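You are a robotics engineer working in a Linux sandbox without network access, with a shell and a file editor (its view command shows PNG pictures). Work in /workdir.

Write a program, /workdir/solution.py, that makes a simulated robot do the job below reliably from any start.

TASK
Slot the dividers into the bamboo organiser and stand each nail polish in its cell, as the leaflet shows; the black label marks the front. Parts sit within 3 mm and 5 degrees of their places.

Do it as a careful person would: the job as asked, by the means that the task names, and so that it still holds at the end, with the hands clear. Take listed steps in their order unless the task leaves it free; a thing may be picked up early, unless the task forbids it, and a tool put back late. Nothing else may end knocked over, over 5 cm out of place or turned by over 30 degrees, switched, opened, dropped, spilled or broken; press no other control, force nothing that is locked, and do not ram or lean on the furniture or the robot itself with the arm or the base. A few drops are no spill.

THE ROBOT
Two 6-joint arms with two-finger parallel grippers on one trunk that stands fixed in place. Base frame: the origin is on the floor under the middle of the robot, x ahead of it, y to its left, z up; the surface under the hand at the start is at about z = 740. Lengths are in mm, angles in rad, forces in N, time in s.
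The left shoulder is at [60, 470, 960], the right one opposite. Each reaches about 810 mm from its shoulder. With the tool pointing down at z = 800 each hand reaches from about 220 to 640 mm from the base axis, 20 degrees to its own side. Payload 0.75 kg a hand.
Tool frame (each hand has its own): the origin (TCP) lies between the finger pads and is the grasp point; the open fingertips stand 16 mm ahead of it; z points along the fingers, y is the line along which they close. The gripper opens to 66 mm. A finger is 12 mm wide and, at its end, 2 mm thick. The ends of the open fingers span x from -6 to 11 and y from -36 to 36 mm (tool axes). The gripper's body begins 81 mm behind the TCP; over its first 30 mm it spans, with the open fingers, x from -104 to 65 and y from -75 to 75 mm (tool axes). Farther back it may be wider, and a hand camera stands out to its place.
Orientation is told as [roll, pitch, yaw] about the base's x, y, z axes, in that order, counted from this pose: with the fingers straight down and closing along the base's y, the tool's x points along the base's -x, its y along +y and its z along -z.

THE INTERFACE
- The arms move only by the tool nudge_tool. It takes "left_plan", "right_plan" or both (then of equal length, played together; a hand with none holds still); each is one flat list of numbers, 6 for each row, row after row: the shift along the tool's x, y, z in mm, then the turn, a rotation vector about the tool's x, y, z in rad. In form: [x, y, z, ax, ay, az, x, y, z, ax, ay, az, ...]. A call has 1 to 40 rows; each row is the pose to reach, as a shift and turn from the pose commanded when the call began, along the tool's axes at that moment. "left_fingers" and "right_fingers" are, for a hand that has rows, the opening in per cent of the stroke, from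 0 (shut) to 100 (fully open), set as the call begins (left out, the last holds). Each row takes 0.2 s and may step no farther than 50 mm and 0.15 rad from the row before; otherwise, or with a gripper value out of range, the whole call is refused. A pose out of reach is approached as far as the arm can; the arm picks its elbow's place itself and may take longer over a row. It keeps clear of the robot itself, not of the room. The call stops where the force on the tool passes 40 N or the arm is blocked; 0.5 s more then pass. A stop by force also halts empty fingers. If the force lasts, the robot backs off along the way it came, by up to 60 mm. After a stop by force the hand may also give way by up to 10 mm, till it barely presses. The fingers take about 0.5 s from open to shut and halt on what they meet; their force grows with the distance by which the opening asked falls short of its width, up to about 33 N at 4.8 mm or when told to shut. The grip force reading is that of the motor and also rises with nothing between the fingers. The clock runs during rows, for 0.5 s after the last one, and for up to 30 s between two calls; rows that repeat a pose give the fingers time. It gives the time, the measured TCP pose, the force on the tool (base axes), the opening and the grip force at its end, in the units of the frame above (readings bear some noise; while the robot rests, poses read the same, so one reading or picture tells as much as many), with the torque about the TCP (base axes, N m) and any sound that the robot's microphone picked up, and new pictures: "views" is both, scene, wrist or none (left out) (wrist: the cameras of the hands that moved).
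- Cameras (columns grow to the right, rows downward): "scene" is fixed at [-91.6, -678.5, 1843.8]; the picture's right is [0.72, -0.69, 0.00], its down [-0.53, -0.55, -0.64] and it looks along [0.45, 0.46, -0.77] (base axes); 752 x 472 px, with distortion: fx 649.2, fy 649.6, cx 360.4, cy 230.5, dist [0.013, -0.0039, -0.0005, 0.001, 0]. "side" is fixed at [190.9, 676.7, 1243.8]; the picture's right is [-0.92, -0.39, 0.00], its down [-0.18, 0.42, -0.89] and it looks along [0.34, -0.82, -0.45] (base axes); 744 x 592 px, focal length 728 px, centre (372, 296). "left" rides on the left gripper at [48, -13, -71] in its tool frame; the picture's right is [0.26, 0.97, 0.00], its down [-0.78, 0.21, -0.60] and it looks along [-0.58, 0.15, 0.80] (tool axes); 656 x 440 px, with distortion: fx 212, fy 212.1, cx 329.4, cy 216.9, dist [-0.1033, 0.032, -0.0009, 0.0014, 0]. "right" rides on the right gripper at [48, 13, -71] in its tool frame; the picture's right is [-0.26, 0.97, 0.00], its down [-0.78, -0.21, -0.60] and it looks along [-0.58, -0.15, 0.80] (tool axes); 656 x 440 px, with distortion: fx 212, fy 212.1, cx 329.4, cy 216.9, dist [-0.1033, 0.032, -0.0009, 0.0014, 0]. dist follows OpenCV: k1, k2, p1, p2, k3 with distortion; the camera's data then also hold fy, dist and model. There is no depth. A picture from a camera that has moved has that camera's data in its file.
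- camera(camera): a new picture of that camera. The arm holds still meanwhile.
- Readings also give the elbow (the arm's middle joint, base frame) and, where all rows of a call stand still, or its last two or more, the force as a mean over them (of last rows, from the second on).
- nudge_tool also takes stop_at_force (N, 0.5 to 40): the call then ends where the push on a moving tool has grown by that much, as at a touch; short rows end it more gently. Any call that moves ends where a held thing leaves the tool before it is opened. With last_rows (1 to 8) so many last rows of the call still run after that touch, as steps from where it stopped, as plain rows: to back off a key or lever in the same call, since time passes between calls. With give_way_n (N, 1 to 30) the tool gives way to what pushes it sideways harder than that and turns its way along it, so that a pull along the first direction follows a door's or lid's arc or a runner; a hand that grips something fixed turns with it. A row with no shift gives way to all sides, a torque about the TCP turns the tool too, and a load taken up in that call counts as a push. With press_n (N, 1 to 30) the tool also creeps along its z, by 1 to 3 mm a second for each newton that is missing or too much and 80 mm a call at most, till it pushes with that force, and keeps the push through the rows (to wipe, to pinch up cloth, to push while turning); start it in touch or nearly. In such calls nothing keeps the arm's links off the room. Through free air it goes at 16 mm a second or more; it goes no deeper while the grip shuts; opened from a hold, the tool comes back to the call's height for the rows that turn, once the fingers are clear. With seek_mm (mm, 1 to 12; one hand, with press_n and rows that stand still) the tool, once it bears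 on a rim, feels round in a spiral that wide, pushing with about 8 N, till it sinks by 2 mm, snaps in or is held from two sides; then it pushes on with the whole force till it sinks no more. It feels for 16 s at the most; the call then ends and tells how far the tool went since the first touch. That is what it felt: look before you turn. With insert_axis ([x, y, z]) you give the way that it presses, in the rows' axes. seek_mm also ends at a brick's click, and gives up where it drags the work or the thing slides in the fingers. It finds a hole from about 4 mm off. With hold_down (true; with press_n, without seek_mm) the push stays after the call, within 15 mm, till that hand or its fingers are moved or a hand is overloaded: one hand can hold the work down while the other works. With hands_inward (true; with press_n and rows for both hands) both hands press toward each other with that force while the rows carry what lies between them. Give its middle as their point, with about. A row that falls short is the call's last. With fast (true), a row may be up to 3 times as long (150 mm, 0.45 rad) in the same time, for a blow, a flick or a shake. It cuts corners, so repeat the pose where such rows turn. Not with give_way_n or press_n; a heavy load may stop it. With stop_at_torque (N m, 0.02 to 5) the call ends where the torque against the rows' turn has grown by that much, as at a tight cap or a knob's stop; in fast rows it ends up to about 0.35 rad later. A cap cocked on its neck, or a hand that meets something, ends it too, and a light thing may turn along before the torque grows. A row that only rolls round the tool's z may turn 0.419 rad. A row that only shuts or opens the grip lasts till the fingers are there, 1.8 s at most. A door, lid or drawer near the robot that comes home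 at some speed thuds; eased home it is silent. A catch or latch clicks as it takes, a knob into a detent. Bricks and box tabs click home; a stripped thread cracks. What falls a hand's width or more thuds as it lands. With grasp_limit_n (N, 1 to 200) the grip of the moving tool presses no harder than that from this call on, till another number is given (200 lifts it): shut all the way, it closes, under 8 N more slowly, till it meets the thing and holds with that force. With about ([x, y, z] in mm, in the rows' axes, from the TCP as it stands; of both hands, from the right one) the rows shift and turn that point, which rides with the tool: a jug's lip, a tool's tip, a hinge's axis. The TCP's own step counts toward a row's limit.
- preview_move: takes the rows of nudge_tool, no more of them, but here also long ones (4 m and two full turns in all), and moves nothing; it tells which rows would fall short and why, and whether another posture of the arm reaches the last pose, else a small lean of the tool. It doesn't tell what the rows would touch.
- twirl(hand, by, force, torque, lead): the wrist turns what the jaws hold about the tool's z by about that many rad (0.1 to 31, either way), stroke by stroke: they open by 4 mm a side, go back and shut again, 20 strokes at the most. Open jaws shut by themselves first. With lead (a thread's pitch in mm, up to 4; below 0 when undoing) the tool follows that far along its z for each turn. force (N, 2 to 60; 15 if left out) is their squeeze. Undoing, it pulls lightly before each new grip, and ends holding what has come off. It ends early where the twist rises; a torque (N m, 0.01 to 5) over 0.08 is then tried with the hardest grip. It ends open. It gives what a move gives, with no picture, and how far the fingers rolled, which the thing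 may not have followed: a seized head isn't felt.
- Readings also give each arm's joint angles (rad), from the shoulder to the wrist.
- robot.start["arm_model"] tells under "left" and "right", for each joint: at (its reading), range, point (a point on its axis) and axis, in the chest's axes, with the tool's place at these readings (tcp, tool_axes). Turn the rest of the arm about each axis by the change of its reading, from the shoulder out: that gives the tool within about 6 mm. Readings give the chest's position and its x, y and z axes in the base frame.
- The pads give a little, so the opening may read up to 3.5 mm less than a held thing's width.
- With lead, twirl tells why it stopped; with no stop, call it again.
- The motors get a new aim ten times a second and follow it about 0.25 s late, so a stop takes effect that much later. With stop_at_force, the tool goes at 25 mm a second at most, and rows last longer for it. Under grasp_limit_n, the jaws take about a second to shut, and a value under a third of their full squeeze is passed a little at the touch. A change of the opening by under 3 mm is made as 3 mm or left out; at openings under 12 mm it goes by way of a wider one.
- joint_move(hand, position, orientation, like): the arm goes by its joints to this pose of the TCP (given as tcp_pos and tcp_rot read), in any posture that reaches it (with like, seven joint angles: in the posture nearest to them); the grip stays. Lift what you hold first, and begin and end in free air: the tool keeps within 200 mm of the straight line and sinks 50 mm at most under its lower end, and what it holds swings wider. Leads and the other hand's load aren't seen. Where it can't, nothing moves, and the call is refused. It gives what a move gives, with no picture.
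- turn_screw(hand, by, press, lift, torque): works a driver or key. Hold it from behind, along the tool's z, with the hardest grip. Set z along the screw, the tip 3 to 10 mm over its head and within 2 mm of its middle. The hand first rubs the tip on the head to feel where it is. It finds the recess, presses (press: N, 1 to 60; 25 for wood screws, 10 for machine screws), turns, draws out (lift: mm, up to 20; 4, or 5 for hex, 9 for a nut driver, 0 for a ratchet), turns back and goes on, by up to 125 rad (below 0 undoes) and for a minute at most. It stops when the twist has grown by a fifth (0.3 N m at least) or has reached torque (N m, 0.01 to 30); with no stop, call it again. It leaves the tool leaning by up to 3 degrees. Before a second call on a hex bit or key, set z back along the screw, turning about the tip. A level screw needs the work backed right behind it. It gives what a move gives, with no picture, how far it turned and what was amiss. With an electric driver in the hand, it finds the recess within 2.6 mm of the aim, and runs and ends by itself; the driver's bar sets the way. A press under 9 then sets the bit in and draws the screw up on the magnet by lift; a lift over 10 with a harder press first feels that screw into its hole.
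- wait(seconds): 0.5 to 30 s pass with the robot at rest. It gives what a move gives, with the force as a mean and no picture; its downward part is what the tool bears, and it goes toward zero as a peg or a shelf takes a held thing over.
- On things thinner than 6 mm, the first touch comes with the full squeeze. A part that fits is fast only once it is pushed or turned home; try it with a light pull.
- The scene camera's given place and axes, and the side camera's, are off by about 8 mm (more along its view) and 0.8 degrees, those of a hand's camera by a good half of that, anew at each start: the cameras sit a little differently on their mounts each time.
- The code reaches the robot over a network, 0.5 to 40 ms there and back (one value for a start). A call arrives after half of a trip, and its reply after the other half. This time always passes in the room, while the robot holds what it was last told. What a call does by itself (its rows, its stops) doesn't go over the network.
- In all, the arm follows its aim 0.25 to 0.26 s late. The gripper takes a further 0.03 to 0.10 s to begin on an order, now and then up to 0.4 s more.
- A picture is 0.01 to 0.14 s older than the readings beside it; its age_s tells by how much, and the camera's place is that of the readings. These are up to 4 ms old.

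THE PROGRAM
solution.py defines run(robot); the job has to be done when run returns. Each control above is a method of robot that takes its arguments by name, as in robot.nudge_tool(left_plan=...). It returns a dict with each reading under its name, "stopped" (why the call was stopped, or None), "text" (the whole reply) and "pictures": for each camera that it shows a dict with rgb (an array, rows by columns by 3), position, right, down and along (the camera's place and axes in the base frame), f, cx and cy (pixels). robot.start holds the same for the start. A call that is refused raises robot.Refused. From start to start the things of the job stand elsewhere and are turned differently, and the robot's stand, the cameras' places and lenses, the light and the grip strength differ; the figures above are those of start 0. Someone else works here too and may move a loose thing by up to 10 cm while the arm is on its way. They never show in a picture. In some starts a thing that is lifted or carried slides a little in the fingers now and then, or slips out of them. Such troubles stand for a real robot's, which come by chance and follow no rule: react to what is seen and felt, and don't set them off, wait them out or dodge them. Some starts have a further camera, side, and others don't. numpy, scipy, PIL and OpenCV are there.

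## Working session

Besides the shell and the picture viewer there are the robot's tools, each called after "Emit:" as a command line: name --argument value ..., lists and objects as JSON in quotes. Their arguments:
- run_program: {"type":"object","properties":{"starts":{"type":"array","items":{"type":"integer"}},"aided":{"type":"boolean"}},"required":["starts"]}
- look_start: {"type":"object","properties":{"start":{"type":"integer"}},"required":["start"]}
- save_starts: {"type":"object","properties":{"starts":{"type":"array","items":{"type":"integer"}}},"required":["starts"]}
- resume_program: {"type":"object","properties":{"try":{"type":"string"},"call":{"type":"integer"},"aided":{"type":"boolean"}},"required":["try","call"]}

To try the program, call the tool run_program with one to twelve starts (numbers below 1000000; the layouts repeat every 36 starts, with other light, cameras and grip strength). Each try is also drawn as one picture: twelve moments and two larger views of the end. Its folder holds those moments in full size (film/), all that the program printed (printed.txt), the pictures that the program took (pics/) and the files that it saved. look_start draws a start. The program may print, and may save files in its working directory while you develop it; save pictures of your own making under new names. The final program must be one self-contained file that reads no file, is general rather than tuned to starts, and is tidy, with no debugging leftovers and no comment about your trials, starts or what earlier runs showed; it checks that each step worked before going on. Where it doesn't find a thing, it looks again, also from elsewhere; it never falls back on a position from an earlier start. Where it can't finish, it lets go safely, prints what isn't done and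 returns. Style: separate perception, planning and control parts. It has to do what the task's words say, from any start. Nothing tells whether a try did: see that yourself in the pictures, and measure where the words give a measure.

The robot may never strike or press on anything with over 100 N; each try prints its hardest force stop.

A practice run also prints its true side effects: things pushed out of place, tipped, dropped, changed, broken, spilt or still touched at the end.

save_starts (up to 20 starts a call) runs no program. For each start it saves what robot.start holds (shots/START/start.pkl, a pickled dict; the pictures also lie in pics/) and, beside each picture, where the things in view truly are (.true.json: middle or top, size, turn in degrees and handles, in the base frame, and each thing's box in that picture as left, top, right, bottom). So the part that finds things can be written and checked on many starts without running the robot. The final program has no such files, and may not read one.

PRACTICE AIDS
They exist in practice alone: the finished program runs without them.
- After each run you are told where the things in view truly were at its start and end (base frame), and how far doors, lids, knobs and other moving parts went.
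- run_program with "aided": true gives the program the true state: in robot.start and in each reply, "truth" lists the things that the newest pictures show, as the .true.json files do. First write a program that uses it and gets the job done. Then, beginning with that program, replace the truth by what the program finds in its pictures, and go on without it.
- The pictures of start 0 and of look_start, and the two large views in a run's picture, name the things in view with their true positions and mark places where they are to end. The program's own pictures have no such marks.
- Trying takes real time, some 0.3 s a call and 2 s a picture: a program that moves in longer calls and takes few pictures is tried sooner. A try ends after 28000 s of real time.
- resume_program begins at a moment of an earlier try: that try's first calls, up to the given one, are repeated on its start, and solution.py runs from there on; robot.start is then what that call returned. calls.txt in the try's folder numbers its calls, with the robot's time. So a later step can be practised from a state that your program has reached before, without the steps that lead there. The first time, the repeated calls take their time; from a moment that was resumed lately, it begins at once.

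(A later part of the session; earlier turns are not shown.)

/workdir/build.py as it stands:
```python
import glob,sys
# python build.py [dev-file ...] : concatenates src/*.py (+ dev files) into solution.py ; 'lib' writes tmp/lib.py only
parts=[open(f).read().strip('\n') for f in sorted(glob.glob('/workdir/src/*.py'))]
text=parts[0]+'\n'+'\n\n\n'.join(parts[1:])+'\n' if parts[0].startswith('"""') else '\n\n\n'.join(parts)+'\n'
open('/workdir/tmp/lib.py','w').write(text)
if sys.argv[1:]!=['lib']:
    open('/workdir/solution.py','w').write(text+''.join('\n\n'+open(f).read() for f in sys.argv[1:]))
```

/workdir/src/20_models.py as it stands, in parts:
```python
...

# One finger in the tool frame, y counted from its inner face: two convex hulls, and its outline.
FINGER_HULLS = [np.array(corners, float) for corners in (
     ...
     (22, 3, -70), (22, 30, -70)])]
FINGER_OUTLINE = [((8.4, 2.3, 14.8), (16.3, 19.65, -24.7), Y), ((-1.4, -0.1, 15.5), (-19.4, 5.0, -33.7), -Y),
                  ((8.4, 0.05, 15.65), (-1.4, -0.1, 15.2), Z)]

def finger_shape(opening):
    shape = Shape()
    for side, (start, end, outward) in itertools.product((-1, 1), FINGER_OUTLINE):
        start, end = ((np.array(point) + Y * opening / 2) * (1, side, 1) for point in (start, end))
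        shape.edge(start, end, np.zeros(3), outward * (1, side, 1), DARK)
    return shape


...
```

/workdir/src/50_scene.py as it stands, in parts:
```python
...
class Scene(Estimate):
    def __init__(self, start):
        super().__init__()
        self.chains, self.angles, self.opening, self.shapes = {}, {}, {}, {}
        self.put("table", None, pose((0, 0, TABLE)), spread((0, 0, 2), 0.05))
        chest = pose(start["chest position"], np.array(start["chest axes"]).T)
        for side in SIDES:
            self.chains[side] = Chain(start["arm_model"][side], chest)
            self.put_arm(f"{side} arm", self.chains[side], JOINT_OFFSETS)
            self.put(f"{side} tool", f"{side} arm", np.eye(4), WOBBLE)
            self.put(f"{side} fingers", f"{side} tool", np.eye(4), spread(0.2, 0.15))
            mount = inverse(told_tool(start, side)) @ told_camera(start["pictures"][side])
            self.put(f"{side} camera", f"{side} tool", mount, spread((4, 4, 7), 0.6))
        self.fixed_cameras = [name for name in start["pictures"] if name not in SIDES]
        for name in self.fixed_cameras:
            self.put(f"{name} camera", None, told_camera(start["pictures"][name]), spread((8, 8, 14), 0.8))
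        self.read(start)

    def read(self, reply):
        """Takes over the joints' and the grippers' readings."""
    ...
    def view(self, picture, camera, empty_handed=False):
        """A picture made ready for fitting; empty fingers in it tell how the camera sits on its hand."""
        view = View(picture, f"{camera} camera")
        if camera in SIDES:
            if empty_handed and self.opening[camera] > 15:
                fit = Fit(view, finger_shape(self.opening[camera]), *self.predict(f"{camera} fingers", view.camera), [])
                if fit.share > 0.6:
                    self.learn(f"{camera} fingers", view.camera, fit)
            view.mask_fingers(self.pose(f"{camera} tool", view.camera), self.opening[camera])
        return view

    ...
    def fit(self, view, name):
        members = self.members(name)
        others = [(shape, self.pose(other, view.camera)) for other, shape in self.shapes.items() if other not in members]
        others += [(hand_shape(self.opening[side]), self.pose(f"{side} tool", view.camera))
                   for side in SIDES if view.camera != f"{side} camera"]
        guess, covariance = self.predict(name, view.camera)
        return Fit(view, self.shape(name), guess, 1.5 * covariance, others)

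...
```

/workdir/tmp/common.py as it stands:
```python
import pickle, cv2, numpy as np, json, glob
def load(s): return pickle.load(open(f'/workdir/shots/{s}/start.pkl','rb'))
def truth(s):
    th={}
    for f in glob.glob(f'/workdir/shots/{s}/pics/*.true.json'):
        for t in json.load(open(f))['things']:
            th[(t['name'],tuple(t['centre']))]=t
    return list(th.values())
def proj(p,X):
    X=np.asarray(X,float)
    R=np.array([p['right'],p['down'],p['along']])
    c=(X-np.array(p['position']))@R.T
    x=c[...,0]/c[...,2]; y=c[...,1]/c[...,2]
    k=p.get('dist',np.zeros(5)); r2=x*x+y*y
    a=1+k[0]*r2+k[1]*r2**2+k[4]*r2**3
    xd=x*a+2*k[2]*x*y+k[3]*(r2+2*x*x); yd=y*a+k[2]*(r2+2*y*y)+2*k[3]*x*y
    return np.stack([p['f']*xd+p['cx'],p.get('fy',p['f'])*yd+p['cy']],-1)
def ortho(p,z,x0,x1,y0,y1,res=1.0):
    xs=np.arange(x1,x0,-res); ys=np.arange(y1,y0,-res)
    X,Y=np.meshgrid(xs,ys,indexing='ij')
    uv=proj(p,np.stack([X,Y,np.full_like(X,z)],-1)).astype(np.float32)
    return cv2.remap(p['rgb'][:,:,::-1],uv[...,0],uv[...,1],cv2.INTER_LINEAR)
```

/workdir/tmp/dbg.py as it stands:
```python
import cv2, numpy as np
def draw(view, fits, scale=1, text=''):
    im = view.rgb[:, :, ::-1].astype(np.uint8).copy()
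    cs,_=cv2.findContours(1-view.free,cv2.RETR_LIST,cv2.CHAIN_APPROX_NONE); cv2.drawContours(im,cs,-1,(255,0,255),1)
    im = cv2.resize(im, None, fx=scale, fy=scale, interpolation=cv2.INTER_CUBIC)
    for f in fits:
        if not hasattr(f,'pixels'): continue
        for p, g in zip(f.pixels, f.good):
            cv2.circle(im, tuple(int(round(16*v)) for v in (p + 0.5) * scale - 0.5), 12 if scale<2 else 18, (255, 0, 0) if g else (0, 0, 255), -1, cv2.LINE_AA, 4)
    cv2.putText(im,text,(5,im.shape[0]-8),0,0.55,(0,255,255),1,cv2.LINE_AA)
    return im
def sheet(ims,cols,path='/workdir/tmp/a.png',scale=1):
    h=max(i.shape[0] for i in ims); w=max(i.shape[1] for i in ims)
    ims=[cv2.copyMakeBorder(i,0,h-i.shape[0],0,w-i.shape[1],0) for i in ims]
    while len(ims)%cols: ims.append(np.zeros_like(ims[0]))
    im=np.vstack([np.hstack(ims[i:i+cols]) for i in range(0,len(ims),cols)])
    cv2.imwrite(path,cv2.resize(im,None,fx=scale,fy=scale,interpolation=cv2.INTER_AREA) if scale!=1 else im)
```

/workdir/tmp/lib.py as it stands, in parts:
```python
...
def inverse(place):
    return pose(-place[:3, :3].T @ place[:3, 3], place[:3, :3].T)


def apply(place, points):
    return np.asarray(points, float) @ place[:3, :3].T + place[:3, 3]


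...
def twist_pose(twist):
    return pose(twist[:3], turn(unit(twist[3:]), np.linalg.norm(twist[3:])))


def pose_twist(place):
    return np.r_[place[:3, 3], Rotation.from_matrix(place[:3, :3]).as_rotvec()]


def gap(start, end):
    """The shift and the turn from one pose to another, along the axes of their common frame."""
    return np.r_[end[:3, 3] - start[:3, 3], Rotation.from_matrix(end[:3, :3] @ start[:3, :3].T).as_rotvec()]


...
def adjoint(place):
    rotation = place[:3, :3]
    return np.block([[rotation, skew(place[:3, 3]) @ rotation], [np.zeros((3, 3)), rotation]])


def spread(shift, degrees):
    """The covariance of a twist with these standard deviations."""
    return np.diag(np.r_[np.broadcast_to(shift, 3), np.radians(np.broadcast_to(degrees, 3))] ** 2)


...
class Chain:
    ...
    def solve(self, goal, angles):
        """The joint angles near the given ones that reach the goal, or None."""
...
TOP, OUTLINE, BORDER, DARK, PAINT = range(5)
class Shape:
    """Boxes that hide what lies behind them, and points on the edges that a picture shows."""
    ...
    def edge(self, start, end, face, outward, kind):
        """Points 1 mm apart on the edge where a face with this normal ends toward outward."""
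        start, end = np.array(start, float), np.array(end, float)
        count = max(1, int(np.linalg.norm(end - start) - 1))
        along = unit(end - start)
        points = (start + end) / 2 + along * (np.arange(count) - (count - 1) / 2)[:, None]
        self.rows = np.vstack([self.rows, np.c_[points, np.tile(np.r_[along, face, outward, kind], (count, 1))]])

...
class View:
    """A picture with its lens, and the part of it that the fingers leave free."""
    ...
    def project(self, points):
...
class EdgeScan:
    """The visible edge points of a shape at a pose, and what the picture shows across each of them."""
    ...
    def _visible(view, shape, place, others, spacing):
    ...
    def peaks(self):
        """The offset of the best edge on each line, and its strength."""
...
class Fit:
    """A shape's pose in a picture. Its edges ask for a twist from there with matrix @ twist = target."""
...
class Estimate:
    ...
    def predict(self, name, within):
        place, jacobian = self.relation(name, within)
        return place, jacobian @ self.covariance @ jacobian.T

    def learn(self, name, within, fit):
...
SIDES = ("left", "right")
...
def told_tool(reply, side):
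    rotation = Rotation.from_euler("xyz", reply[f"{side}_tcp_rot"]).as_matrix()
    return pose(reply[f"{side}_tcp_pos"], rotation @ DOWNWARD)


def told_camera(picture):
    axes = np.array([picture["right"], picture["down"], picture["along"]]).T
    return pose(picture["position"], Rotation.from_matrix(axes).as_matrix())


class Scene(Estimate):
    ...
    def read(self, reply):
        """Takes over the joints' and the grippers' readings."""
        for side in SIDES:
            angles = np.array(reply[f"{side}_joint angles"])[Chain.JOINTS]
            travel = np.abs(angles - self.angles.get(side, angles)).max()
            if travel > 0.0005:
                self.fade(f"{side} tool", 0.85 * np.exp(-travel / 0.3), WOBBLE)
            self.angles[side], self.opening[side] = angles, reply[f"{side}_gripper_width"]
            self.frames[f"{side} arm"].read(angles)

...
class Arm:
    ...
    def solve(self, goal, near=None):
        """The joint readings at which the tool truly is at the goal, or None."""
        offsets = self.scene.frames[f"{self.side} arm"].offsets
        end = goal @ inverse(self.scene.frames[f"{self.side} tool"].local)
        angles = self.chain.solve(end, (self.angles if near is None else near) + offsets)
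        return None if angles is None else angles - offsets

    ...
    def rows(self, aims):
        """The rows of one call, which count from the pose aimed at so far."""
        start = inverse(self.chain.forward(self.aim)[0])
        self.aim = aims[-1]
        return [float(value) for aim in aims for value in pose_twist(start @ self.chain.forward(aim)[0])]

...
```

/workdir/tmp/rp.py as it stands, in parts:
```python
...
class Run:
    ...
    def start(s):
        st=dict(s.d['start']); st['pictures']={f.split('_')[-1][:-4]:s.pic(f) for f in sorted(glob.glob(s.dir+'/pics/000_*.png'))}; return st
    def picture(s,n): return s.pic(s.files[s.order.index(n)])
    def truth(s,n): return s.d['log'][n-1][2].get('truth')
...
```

View /workdir/tmp/a.png

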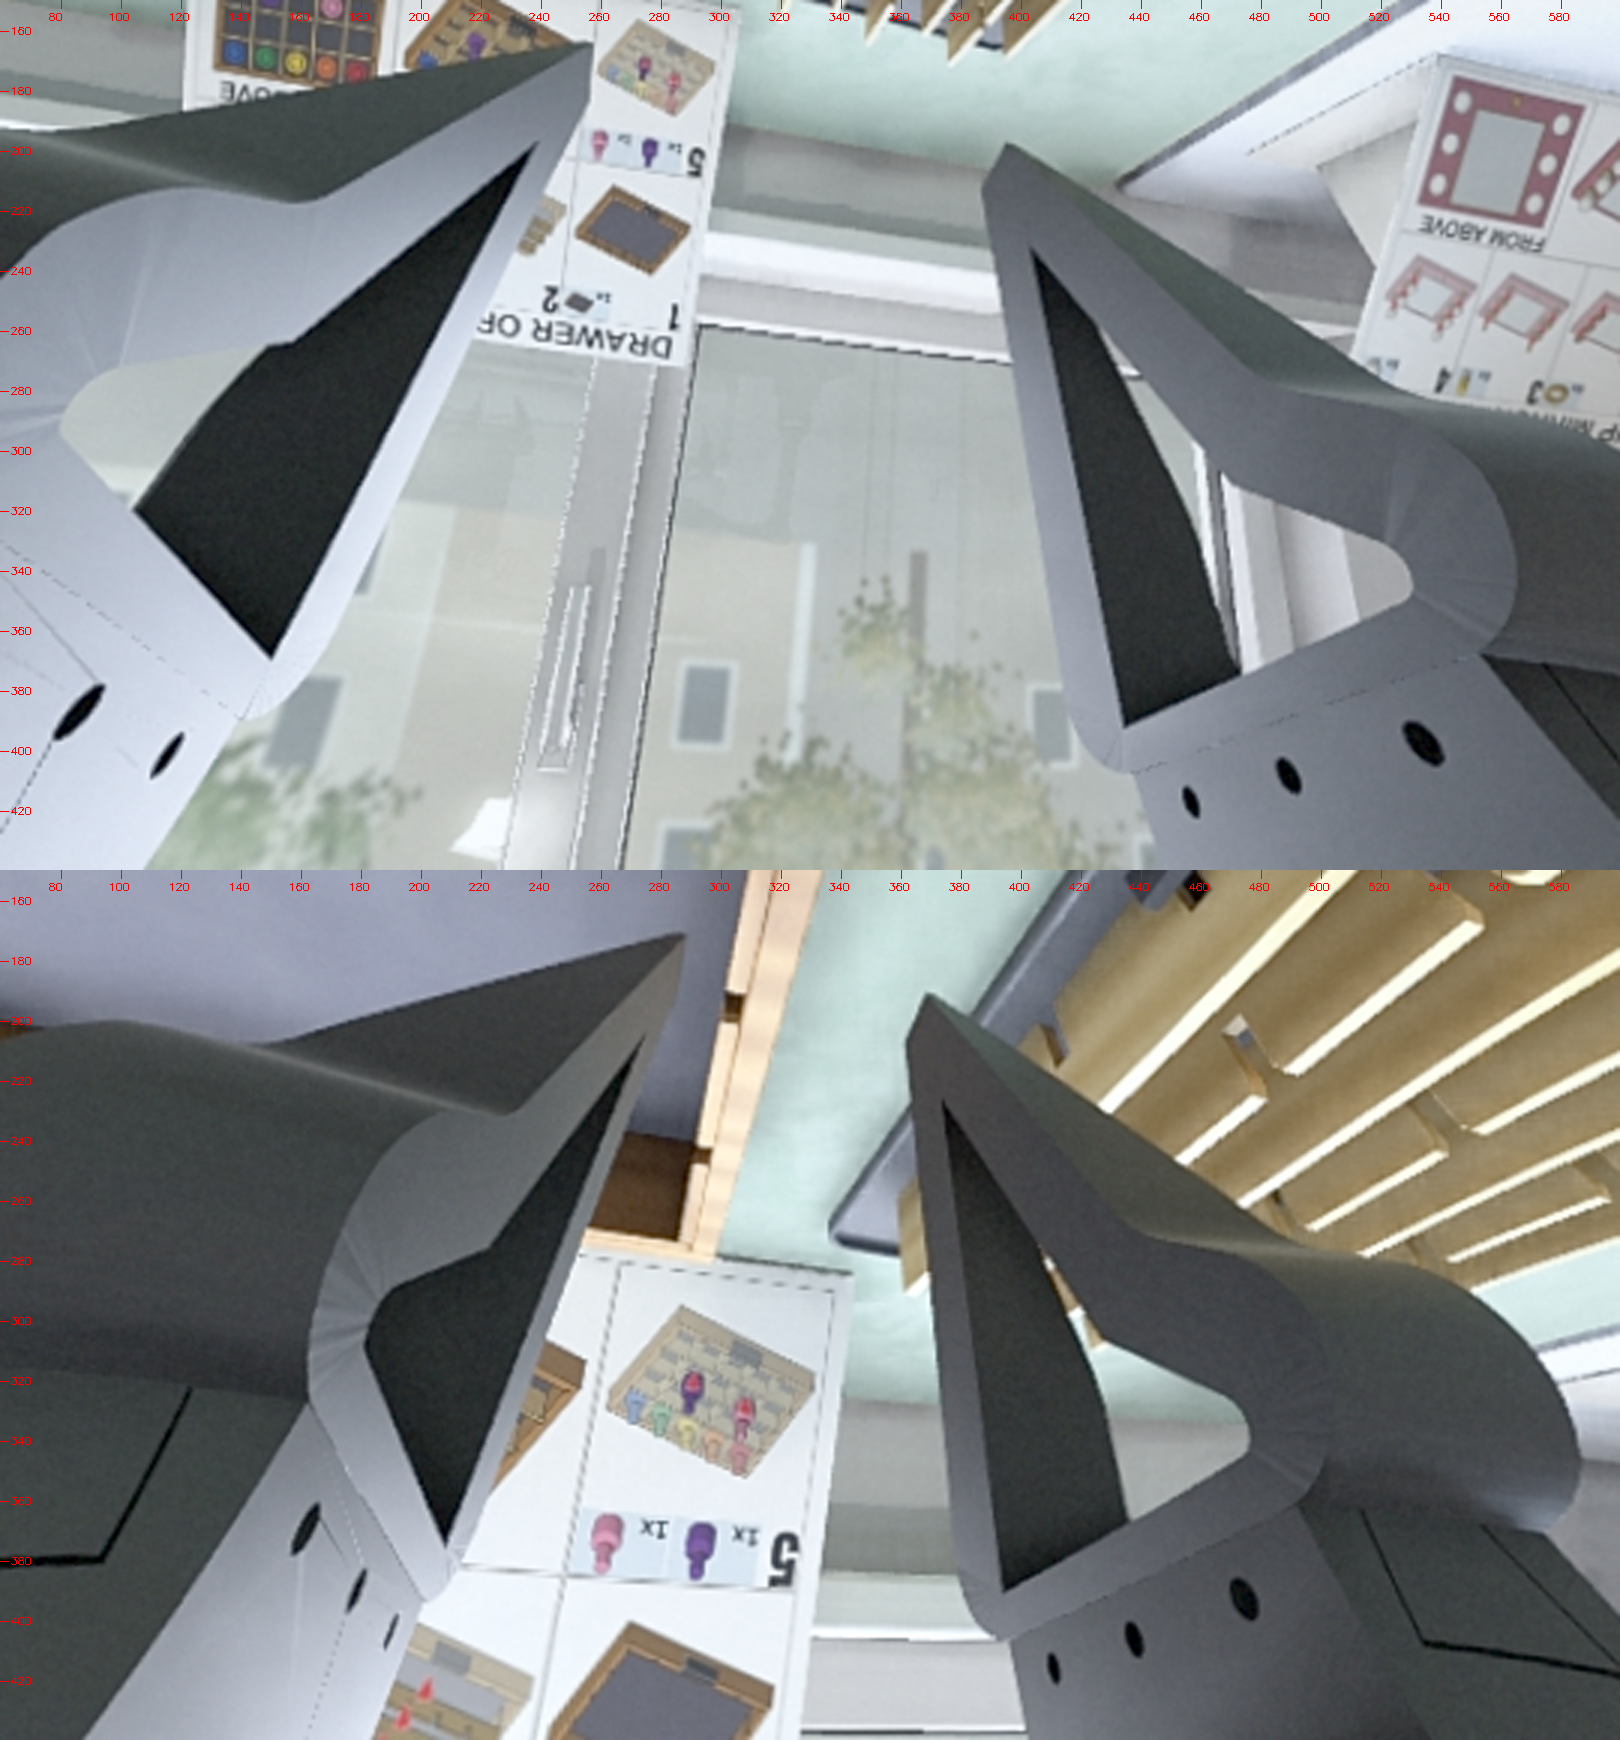

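```bash
cd /workdir/tmp && cat > t3.py <<'E'
from rp import *
from scipy.optimize import least_squares
r=Run('007'); sc=Scene(r.start()); mount=sc.frames['left camera'].local; print(mount)
v=View(r.picture(4),'x')
obs={(66,-1):dict(A=(593,41),B=(588,100),apex=(538,141),corner=(272,659),s1=(168,755),s2=(79,712)),
(66,1):dict(A=(1007,143),B=(982,187),apex=(1031,246),corner=(1124,727),s0=(1191,802),s1=(1289,776),s2=(1424,743),base=(1481,654),bend=(1228,483),low=(1380,612),knee=(1255,378)),
(38,-1):dict(A=(685,933),B=(677,985),apex=(645,1035),corner=(446,1546),s0=(391,1631),s1=(356,1590),s2=(305,1529),base=(308,1400),bend=(490,1247),knee=(515,1115)),
(38,1):dict(A=(927,993),B=(906,1040),apex=(944,1098),corner=(1002,1593),s0=(1053,1668),s1=(1134,1640),s2=(1244,1599),base=(1299,1503),bend=(1102,1342),low=(1225,1471),knee=(1140,1235))}
names=sorted({k for o in obs.values() for k in o}); init=dict(A=(8,0,15),B=(-1,0,15),apex=(0,1,0),corner=(-15,5,-45),s0=(-15,5,-55),s1=(0,5,-55),s2=(10,5,-55),base=(22,5,-52),bend=(10,4,-35),low=(15,5,-48),knee=(16,4,-33))
def res(x):
    cam=inverse(mount@twist_pose(x[:6])); P=dict(zip(names,x[6:].reshape(-1,3))); out=list(x[:6]/np.r_[4,4,7,.01,.01,.01]*0.5)
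    for (op,side),o in obs.items():
        for k,(a,b) in o.items():
            px=np.array([60+a/3-.5,150+(b%870)/3-.5]); out+=list(v.project(apply(cam,(P[k]+Y*op/2)*(1,side,1)))-px)
    out+=[(P['A'][2]-15.65)*3,(P['A'][0]-8.4)*3]
    return np.array(out)
s=least_squares(res,np.r_[np.zeros(6),np.array([init[k] for k in names]).ravel()])
print((mount@twist_pose(s.x[:6]))[:3,3],np.degrees(s.x[3:6])); print(s.fun)
for k,p in zip(names,s.x[6:].reshape(-1,3)): print(k,p)
E
python t3.py
```

```text
[[  0.26  -0.78  -0.58  48.18]
 [  0.97   0.21   0.15 -12.52]
 [ -0.    -0.6    0.8  -70.18]
 [  0.     0.     0.     1.  ]]
[ 59.28 -13.49 -87.91] [-0.09 -0.59  1.29]
[  0.24   0.22  -1.48  -0.08  -0.51   1.13   2.91   2.92   3.51   1.62   3.84   2.75   8.2    2.25  -5.88  -8.63 -11.44 -13.09  -0.19  -2.41  -0.44  -1.8   -0.25  -1.85  -0.64  -1.04  -3.04  -0.85
  -5.07   1.58  -7.88   1.8   -2.45  -3.01  -1.6   -1.47   0.01  -0.15   0.36  -1.33  -1.33   0.98  -1.78   1.42  -1.95   0.43  -4.16   1.07   1.     1.4    4.66   5.55   9.01   7.99   0.43   3.3
   0.15   2.7   -0.65   3.26   3.57  -0.81   3.51  -0.52   3.6   -0.61   6.98  -0.56   4.36  -0.29   1.79   2.15  -0.9    3.18   4.24  -0.65   2.54  -1.51  -0.01   0.14   0.15  -2.61   0.03  -0.02]
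A [ 8.39  4.93 15.66]
B [-4.46  5.65 18.61]
apex [ 0.32  7.23 -5.28]
base [ 20.34  12.89 -73.2 ]
bend [  9.45  10.89 -54.41]
corner [-27.49  15.56 -67.51]
knee [ 20.24  10.23 -48.99]
low [ 19.24   7.78 -71.11]
s0 [-19.19  14.08 -76.01]
s1 [ -3.7   12.61 -76.9 ]
s2 [ 11.01  11.66 -77.22]
```

```bash
cd /workdir/tmp && sed -i 's/s1=(168,755),s2=(79,712)/s0=(168,755),s1=(79,712)/' t3.py && python t3.py
```

```text
[[  0.26  -0.78  -0.58  48.18]
 [  0.97   0.21   0.15 -12.52]
 [ -0.    -0.6    0.8  -70.18]
 [  0.     0.     0.     1.  ]]
[ 52.03 -12.62 -73.93] [-0.04  0.48 -0.11]
[ 0.11 -0.1  -0.37 -0.03  0.42 -0.1   0.07  0.37  0.47 -0.76  0.21 -0.05 -0.01 -0.13 -0.07 -0.17  0.04 -0.1  -0.1  -0.31 -0.09  0.12  0.06  0.4  -0.16 -0.1  -0.18 -0.08 -0.27  0.01 -0.48  0.02 -0.28
 -0.46  0.3   0.73 -0.03  0.3   1.84  1.43  0.02  0.18 -0.28  0.74 -0.07 -0.39  0.03  0.41  0.09  0.25  0.04  0.28  0.15 -0.02  0.1   0.04 -0.12 -0.1  -0.68 -0.16  0.46 -0.19  0.27 -0.01 -0.11  0.12
  0.22 -0.2   0.2   0.01  0.43 -0.13  0.71  0.13  0.48  0.48 -0.45 -0.64  0.02 -0.29 -2.57 -1.5   0.   -0.01]
A [ 8.4   0.75 15.65]
B [-1.4   0.72 16.01]
apex [ 2.38  2.19 -3.84]
base [ 19.07   8.25 -61.22]
bend [  9.84   6.4  -45.1 ]
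corner [-17.17   7.24 -57.47]
knee [ 18.52   6.32 -39.87]
low [ 14.46   8.64 -57.54]
s0 [-11.89   7.78 -64.08]
s1 [ -0.11   8.05 -64.17]
s2 [ 11.77   8.25 -64.24]
```

```bash
cd /workdir/tmp && cat > t4.py <<'E'
from rp import *
from scipy.optimize import least_squares
import common
L=[((8.4,3.0,15.0),(17.0,21.5,-28),Y),((-1.4,.72,16),(-20,6.6,-48),-X),((8.4,.75,15.65),(-1.4,.72,16),Z),
   ((1.3,2.5,-7),(-16.5,7.05,-55.5),-X),((-15.5,7.3,-57.5),(-4,7.8,-57.5),-Z),((2.9,2.5,-6.7),(5.7,4.1,-22),X)]
P=np.array([[a,b] for a,b,c in L],float); P0=P.copy()
r=Run('007'); st=r.start(); data=[]
def mount(st,s): return inverse(told_tool(st,s))@told_camera(st['pictures'][s])
for n in r.order:
    l=r.looks[n]; cam=l[1]; op=l[5][cam]
    if op>20 and (n<130 or cam=='right'and op<60) and len([d for d in data if d[0]==('7',cam) and abs(d[2]-op)<2])<3 and n not in(): data.append((('7',cam),View(r.picture(n),cam),op,mount(st,cam)))
for s in range(36):
    st=common.load(s)
    for cam in SIDES: data.append(((s,cam),View(st['pictures'][cam],cam),st[cam+'_gripper_width'],mount(st,cam)))
print([(d[0],d[2]) for d in data if d[0][0]=='7'])
def shape(P,op,only=None):
    sh=Shape()
    for side in (-1,1):
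        for i,(a,b) in enumerate(P):
            if only is None or only==(side,i): sh.edge((a+Y*op/2)*(1,side,1),(b+Y*op/2)*(1,side,1),np.zeros(3),L[i][2]*(1,side,1),DARK)
    return sh
M={}
for it in range(4):
    obs=[]; shares=[]
    for key,v,op,m in data:
        g=inverse(m); c=adjoint(np.eye(4))@spread((4,4,7),.6)
        if it and key in M: g=M[key]; c=spread(.6,.2)
        f=Fit(v,shape(P,op),g,c,[]); shares.append(f.share)
        if f.share<.5: continue
        M.setdefault(key,f.pose)
        for side in (-1,1):
            for i in range(len(P)):
                sc=EdgeScan(v,shape(P,op,(side,i)),f.pose,[],3,4.0)
                if sc.count<2: continue
                o,s=sc.peaks(); rows,t=EdgeScan._visible(v,shape(P,op,(side,i)),f.pose,[],4.0)
                nrm=t[:,::-1]*(1,-1); inw=v.project(apply(f.pose,rows[:,:3]-.2*rows[:,9:12]))-sc.pixels; nrm*=np.where((nrm*inw).sum(1)<0,-1,1)[:,None]
                a,b=[(p+Y*op/2)*(1,side,1) for p in P[i]]; u=(rows[:,:3]-a)@(b-a)/((b-a)@(b-a)); k=s>.4
                if k.any(): obs.append((key,v,op,side,i,u[k],(sc.pixels+nrm*o[:,None])[k],nrm[k],m))
    print(it,np.sort(shares).round(2)[:25],np.median(shares))
    keys=sorted({o[0] for o in obs},key=str); mm={o[0]:o[-1] for o in obs}
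    # Gauss-Newton with numeric jacobians, block by block
    x=np.r_[P.ravel(),np.concatenate([pose_twist(M[k]@mm[k]) for k in keys])]; nP=P.size
    def one(o,Pi,tw):
        key,v,op,side,i,u,px,nrm,m=o; pts=(Pi[0]+(Pi[1]-Pi[0])*u[:,None]+Y*op/2)*(1,side,1)
        return ((v.project(apply(twist_pose(tw)@inverse(m),pts))-px)*nrm).sum(1)
    for gn in range(3):
        H=np.zeros((len(x),)*2); gvec=np.zeros(len(x)); allr=[]
        for o in obs:
            idx=np.r_[o[4]*6+np.arange(6),nP+keys.index(o[0])*6+np.arange(6)]; z=x[idx]; F=lambda z: one(o,z[:6].reshape(2,3),z[6:]); r0=F(z)
            J=np.stack([(F(z+1e-4*e)-r0)/1e-4 for e in np.eye(12)],1); w=1/(1+(r0/.4)**2)/.3**2/4*(4 if o[0][0]=='7' else 1)
            H[np.ix_(idx,idx)]+=J.T@(J*w[:,None]); gvec[idx]+=J.T@(w*r0); allr+=list(r0)
        pw=np.r_[np.ones(nP)/1.5**2,np.tile(1/np.r_[4,4,7,.01,.01,.01]**2,len(keys))]; x0=np.r_[P0.ravel(),np.zeros(len(x)-nP)]
        x-=np.linalg.solve(H+np.diag(pw),gvec+pw*(x-x0))
    P=x[:nP].reshape(P.shape); T=x[nP:].reshape(-1,6)
    for k,t in zip(keys,T): M[k]=twist_pose(t)@inverse(mm[k])
    print('med res',np.median(np.abs(allr)),'mount mean',T.mean(0)*[1,1,1,57,57,57],'sd',T.std(0)*[1,1,1,57,57,57])
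print(P.round(2).tolist()); print([inverse(M[('7',c)])[:3,3] for c in SIDES])
pickle.dump((P,M),open('fing.pkl','wb'))
ims=[]
for key,v,op,m in [d for d in data if d[0][0]=='7'][::2][:6]:
    f=Fit(v,shape(P,op),M[key],spread(.01,.001),[]); ims.append(draw(v,[f],1.2,'%s %.1f %.2f'%(key,op,f.share)))
sheet(ims,2)
E
time python t4.py
```

```text
[(('7', 'left'), 66.0), (('7', 'right'), 66.0), (('7', 'left'), 38.0), (('7', 'right'), 38.0), (('7', 'left'), 37.8), (('7', 'right'), 37.8), (('7', 'left'), 21.8), (('7', 'right'), 65.8), (('7', 'right'), 65.8), (('7', 'left'), 22.2), (('7', 'left'), 22.0), (('7', 'right'), 43.8), (('7', 'right'), 31.8), (('7', 'right'), 43.8), (('7', 'right'), 32.5), (('7', 'right'), 44.5), (('7', 'right'), 32.5)]
0 [0.54 0.58 0.59 0.59 0.63 0.64 0.64 0.64 0.64 0.64 0.65 0.65 0.65 0.65 0.65 0.66 0.66 0.66 0.66 0.66 0.66 0.66 0.66 0.66 0.67] 0.680921052631579
med res 0.11998356991853856 mount mean [-0.9   0.38 -0.03  0.02 -0.06 -0.01] sd [2.68 2.92 5.65 0.28 0.29 0.29]
1 [0.7  0.78 0.79 0.79 0.8  0.8  0.81 0.83 0.83 0.84 0.84 0.84 0.84 0.84 0.84 0.84 0.84 0.85 0.85 0.85 0.85 0.85 0.86 0.86 0.86] 0.871313672922252
med res 0.11223350636944929 mount mean [-0.88  0.28 -0.16  0.01 -0.07 -0.02] sd [2.7  2.92 5.64 0.28 0.31 0.29]
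2 [0.7  0.82 0.86 0.86 0.86 0.86 0.86 0.87 0.87 0.87 0.88 0.88 0.89 0.89 0.89 0.9  0.9  0.91 0.91 0.91 0.91 0.91 0.92 0.92 0.92] 0.9386503067484663
med res 0.099397597252423 mount mean [-0.86  0.22 -0.08  0.02 -0.08 -0.02] sd [2.69 2.93 5.62 0.28 0.31 0.28]
3 [0.71 0.82 0.87 0.87 0.87 0.87 0.88 0.88 0.88 0.89 0.89 0.89 0.89 0.9  0.9  0.9  0.91 0.91 0.91 0.91 0.91 0.91 0.92 0.92 0.92] 0.941358024691358
med res 0.09811225370043107 mount mean [-0.86  0.14  0.03  0.02 -0.09 -0.02] sd [2.69 2.93 5.62 0.28 0.32 0.28]
[[[8.58, 2.25, 14.66], [17.18, 20.85, -28.17]], [[-0.59, -0.26, 15.62], [-23.66, 6.15, -47.47]], [[8.45, -0.04, 14.72], [-1.32, -0.25, 14.35]], [[0.98, 2.21, -6.82], [-16.34, 7.01, -54.76]], [[-15.72, 7.22, -56.8], [-4.31, 7.31, -56.81]], [[3.05, 2.32, -6.76], [6.0, 3.88, -22.09]]]
[array([ 52.27, -12.35, -72.61]), array([ 52.36,  12.08, -72.97])]
real	0m24.950s
user	0m36.579s
sys	0m0.540s
```

View /workdir/tmp/a.png

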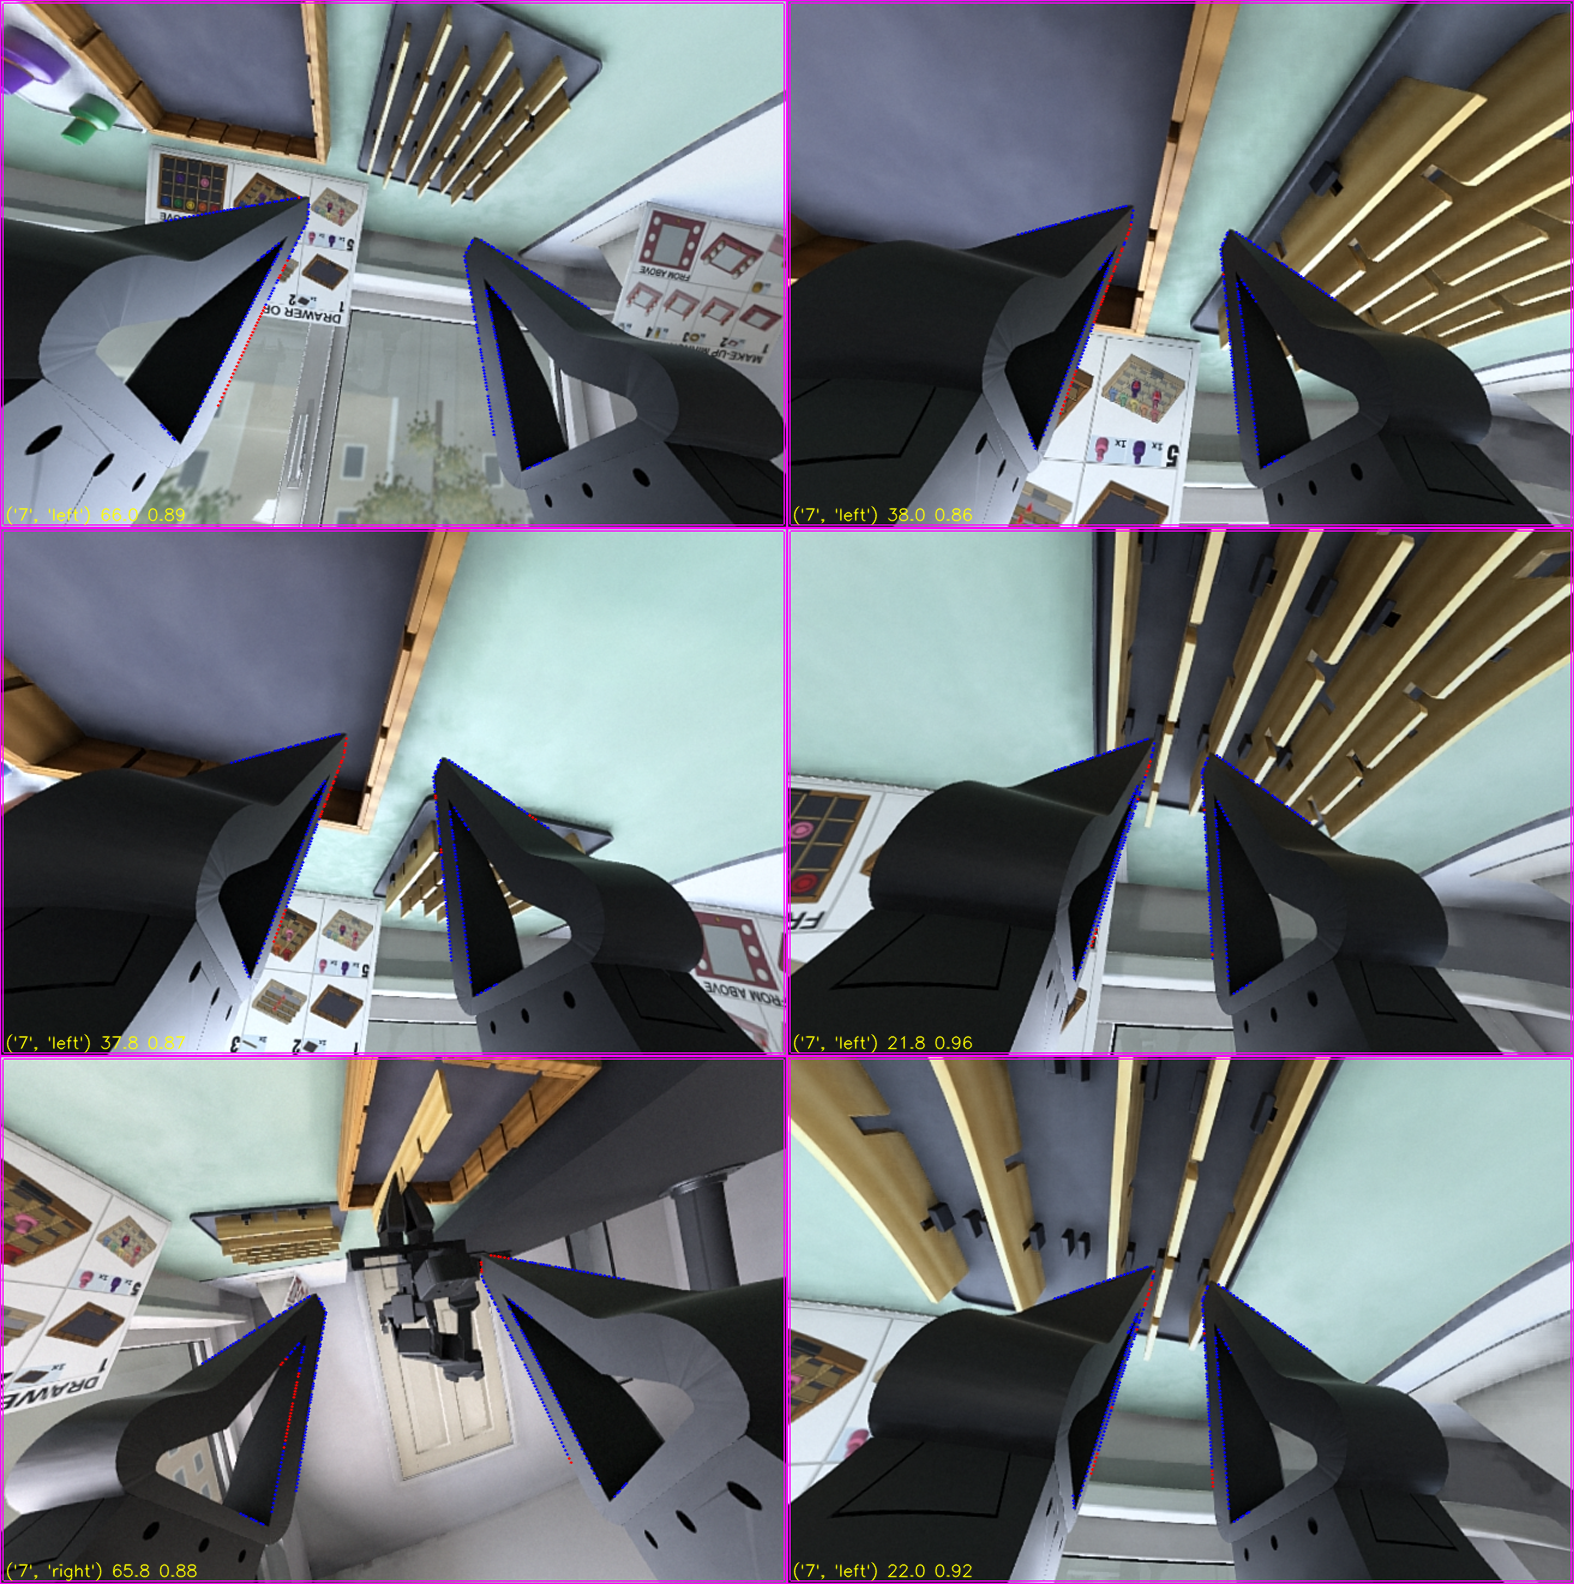

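```bash
cd /workdir && python - <<'E'
p='src/20_models.py'; s=open(p).read()
a=s.index('FINGER_OUTLINE = ['); b=s.index('def finger_shape')
s=s[:a]+'''FINGER_OUTLINE = [((8.58, 2.25, 14.66), (17.18, 20.85, -28.17), Y), ((-0.59, -0.26, 15.62), (-23.66, 6.15, -47.47), -X),
                  ((8.45, -0.04, 14.72), (-1.32, -0.25, 14.35), Z), ((0.98, 2.21, -6.82), (-16.34, 7.01, -54.76), -X),
                  ((-15.72, 7.22, -56.8), (-4.31, 7.31, -56.81), -Z), ((3.05, 2.32, -6.76), (6.0, 3.88, -22.09), X)]


'''+s[b:]
s=s.replace("two convex hulls, and its outline.","two convex hulls; its outline and its cut-out.")
open(p,'w').write(s)
p='src/50_scene.py'; s=open(p).read()
s=s.replace('''                if fit.share > 0.6:
                    self.learn(f"{camera} fingers"''','''                if fit.share > 0.75:
                    self.learn(f"{camera} fingers"''').replace("spread((4, 4, 7), 0.6))","spread((3.5, 3.5, 6.5), 0.4))")
open(p,'w').write(s)
E
python build.py lib; cd tmp; cat > t5.py <<'E'
from rp import *
import common
P,M=pickle.load(open('fing.pkl','rb')); out=[]
for s in range(36):
    st=common.load(s); sc=Scene(st)
    for cam in SIDES:
        v=View(st['pictures'][cam],cam+' camera'); f=Fit(v,finger_shape(sc.opening[cam]),*sc.predict(cam+' fingers',v.camera),[])
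        out.append((round(f.share,2),round(float(np.linalg.norm(gap(f.pose,M[(s,cam)])[:3])),2)))
print(sorted(out)[:10],sorted(out,key=lambda o:-o[1])[:10])
r=Run('007'); print(r.truth(26)); print(r.truth(27))
E
python t5.py
```

```text
[(0.82, 0.0), (0.87, 0.08), (0.89, 0.1), (0.91, 0.01), (0.91, 0.01), (0.91, 0.02), (0.92, 0.02), (0.92, 0.02), (0.92, 0.02), (0.92, 0.03)] [(0.95, 8.4), (0.89, 0.1), (0.95, 0.09), (0.87, 0.08), (0.97, 0.08), (0.98, 0.05), (0.94, 0.05), (0.96, 0.04), (0.96, 0.04), (0.98, 0.04)]
[{'name': 'long divider', 'centre': [568.0, 343.0, 765.0], 'size': [257.0, 5.0, 40.0], 'yaw': -5.0, 'tilt': 0, 'foot_top_z': [745.0, 785.0]}, {'name': 'long divider', 'centre': [562.0, 277.0, 765.0], 'size': [257.0, 5.0, 40.0], 'yaw': -5.0, 'tilt': 0, 'foot_top_z': [745.0, 785.0]}, {'name': 'long divider', 'centre': [373.0, -10.0, 822.0], 'size': [257.0, 5.0, 40.0], 'yaw': -95.0, 'tilt': 0, 'foot_top_z': [801.0, 843.0]}, {'name': 'short divider', 'centre': [571.0, 375.0, 765.0], 'size': [206.0, 5.0, 40.0], 'yaw': -5.0, 'tilt': 0, 'foot_top_z': [745.0, 785.0]}, {'name': 'short divider', 'centre': [565.0, 310.0, 765.0], 'size': [206.0, 5.0, 40.0], 'yaw': -5.0, 'tilt': 0, 'foot_top_z': [745.0, 785.0]}, {'name': 'short divider', 'centre': [560.0, 244.0, 765.0], 'size': [206.0, 5.0, 40.0], 'yaw': -5.0, 'tilt': 0, 'foot_top_z': [745.0, 785.0]}, {'name': 'short divider', 'centre': [554.0, 178.0, 765.0], 'size': [206.0, 5.0, 40.0], 'yaw': -5.0, 'tilt': 0, 'foot_top_z': [745.0, 785.0]}, {'name': 'nail polish bottle', 'centre': [592.0, -337.0, 784.0], 'size': [36.0, 36.0, 78.0], 'yaw': -90.0, 'tilt': 0, 'foot_top_z': [745.0, 823.0]}, {'name': 'nail polish bottle', 'centre': [528.0, -263.0, 784.0], 'size': [36.0, 36.0, 78.0], 'yaw': -90.0, 'tilt': 0, 'foot_top_z': [745.0, 823.0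]}, {'name': 'nail polish bottle', 'centre': [464.0, -337.0, 784.0], 'size': [36.0, 36.0, 78.0], 'yaw': -90.0, 'tilt': 0, 'foot_top_z': [745.0, 823.0]}, {'name': 'nail polish bottle', 'centre': [656.0, -263.0, 784.0], 'size': [36.0, 36.0, 78.0], 'yaw': -90.0, 'tilt': 0, 'foot_top_z': [745.0, 823.0]}, {'name': 'nail polish bottle', 'centre': [464.0, -263.0, 784.0], 'size': [36.0, 36.0, 78.0], 'yaw': -90.0, 'tilt': 0, 'foot_top_z': [745.0, 823.0]}, {'name': 'nail polish bottle', 'centre': [528.0, -337.0, 784.0], 'size': [36.0, 36.0, 78.0], 'yaw': -90.0, 'tilt': 0, 'foot_top_z': [745.0, 823.0]}, {'name': 'nail polish bottle', 'centre': [592.0, -263.0, 784.0], 'size': [36.0, 36.0, 78.0], 'yaw': -90.0, 'tilt': 0, 'foot_top_z': [745.0, 823.0]}, {'name': 'bamboo organiser', 'centre': [317.0, -13.0, 763.0], 'size': [274.0, 223.0, 46.0], 'yaw': -94.0, 'tilt': 0, 'foot_top_z': [740.0, 786.0]}, {'name': 'white tray', 'centre': [560.0, -300.0, 745.0], 'size': [150.0, 270.0, 11.0], 'yaw': -90.0, 'tilt': 0, 'foot_top_z': [740.0, 751.0]}]
[{'name': 'long divider', 'centre': [568.0, 343.0, 765.0], 'size': [257.0, 5.0, 40.0], 'yaw': -5.0, 'tilt': 0, 'foot_top_z': [745.0, 785.0]}, {'name': 'long divider', 'centre': [562.0, 277.0, 765.0], 'size': [257.0, 5.0, 40.0], 'yaw': -5.0, 'tilt': 0, 'foot_top_z': [745.0, 785.0]}, {'name': 'long divider', 'centre': [373.0, -10.0, 822.0], 'size': [257.0, 5.0, 40.0], 'yaw': -95.0, 'tilt': 0, 'foot_top_z': [801.0, 843.0]}, {'name': 'short divider', 'centre': [571.0, 375.0, 765.0], 'size': [206.0, 5.0, 40.0], 'yaw': -5.0, 'tilt': 0, 'foot_top_z': [745.0, 785.0]}, {'name': 'short divider', 'centre': [565.0, 310.0, 765.0], 'size': [206.0, 5.0, 40.0], 'yaw': -5.0, 'tilt': 0, 'foot_top_z': [745.0, 785.0]}, {'name': 'short divider', 'centre': [560.0, 244.0, 765.0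], 'size': [206.0, 5.0, 40.0], 'yaw': -5.0, 'tilt': 0, 'foot_top_z': [745.0, 785.0]}, {'name': 'short divider', 'centre': [554.0, 178.0, 765.0], 'size': [206.0, 5.0, 40.0], 'yaw': -5.0, 'tilt': 0, 'foot_top_z': [745.0, 785.0]}, {'name': 'nail polish bottle', 'centre': [592.0, -337.0, 784.0], 'size': [36.0, 36.0, 78.0], 'yaw': -90.0, 'tilt': 0, 'foot_top_z': [745.0, 823.0]}, {'name': 'nail polish bottle', 'centre': [528.0, -263.0, 784.0], 'size': [36.0, 36.0, 78.0], 'yaw': -90.0, 'tilt': 0, 'foot_top_z': [745.0, 823.0]}, {'name': 'nail polish bottle', 'centre': [464.0, -337.0, 784.0], 'size': [36.0, 36.0, 78.0], 'yaw': -90.0, 'tilt': 0, 'foot_top_z': [745.0, 823.0]}, {'name': 'nail polish bottle', 'centre': [656.0, -263.0, 784.0], 'size': [36.0, 36.0, 78.0], 'yaw': -90.0, 'tilt': 0, 'foot_top_z': [745.0, 823.0]}, {'name': 'nail polish bottle', 'centre': [464.0, -263.0, 784.0], 'size': [36.0, 36.0, 78.0], 'yaw': -90.0, 'tilt': 0, 'foot_top_z': [745.0, 823.0]}, {'name': 'nail polish bottle', 'centre': [528.0, -337.0, 784.0], 'size': [36.0, 36.0, 78.0], 'yaw': -90.0, 'tilt': 0, 'foot_top_z': [745.0, 823.0]}, {'name': 'nail polish bottle', 'centre': [592.0, -263.0, 784.0], 'size': [36.0, 36.0, 78.0], 'yaw': -90.0, 'tilt': 0, 'foot_top_z': [745.0, 823.0]}, {'name': 'bamboo organiser', 'centre': [317.0, -13.0, 763.0], 'size': [274.0, 223.0, 46.0], 'yaw': -94.0, 'tilt': 0, 'foot_top_z': [740.0, 786.0]}, {'name': 'white tray', 'centre': [560.0, -300.0, 745.0], 'size': [150.0, 270.0, 11.0], 'yaw': -90.0, 'tilt': 0, 'foot_top_z': [740.0, 751.0]}]
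```

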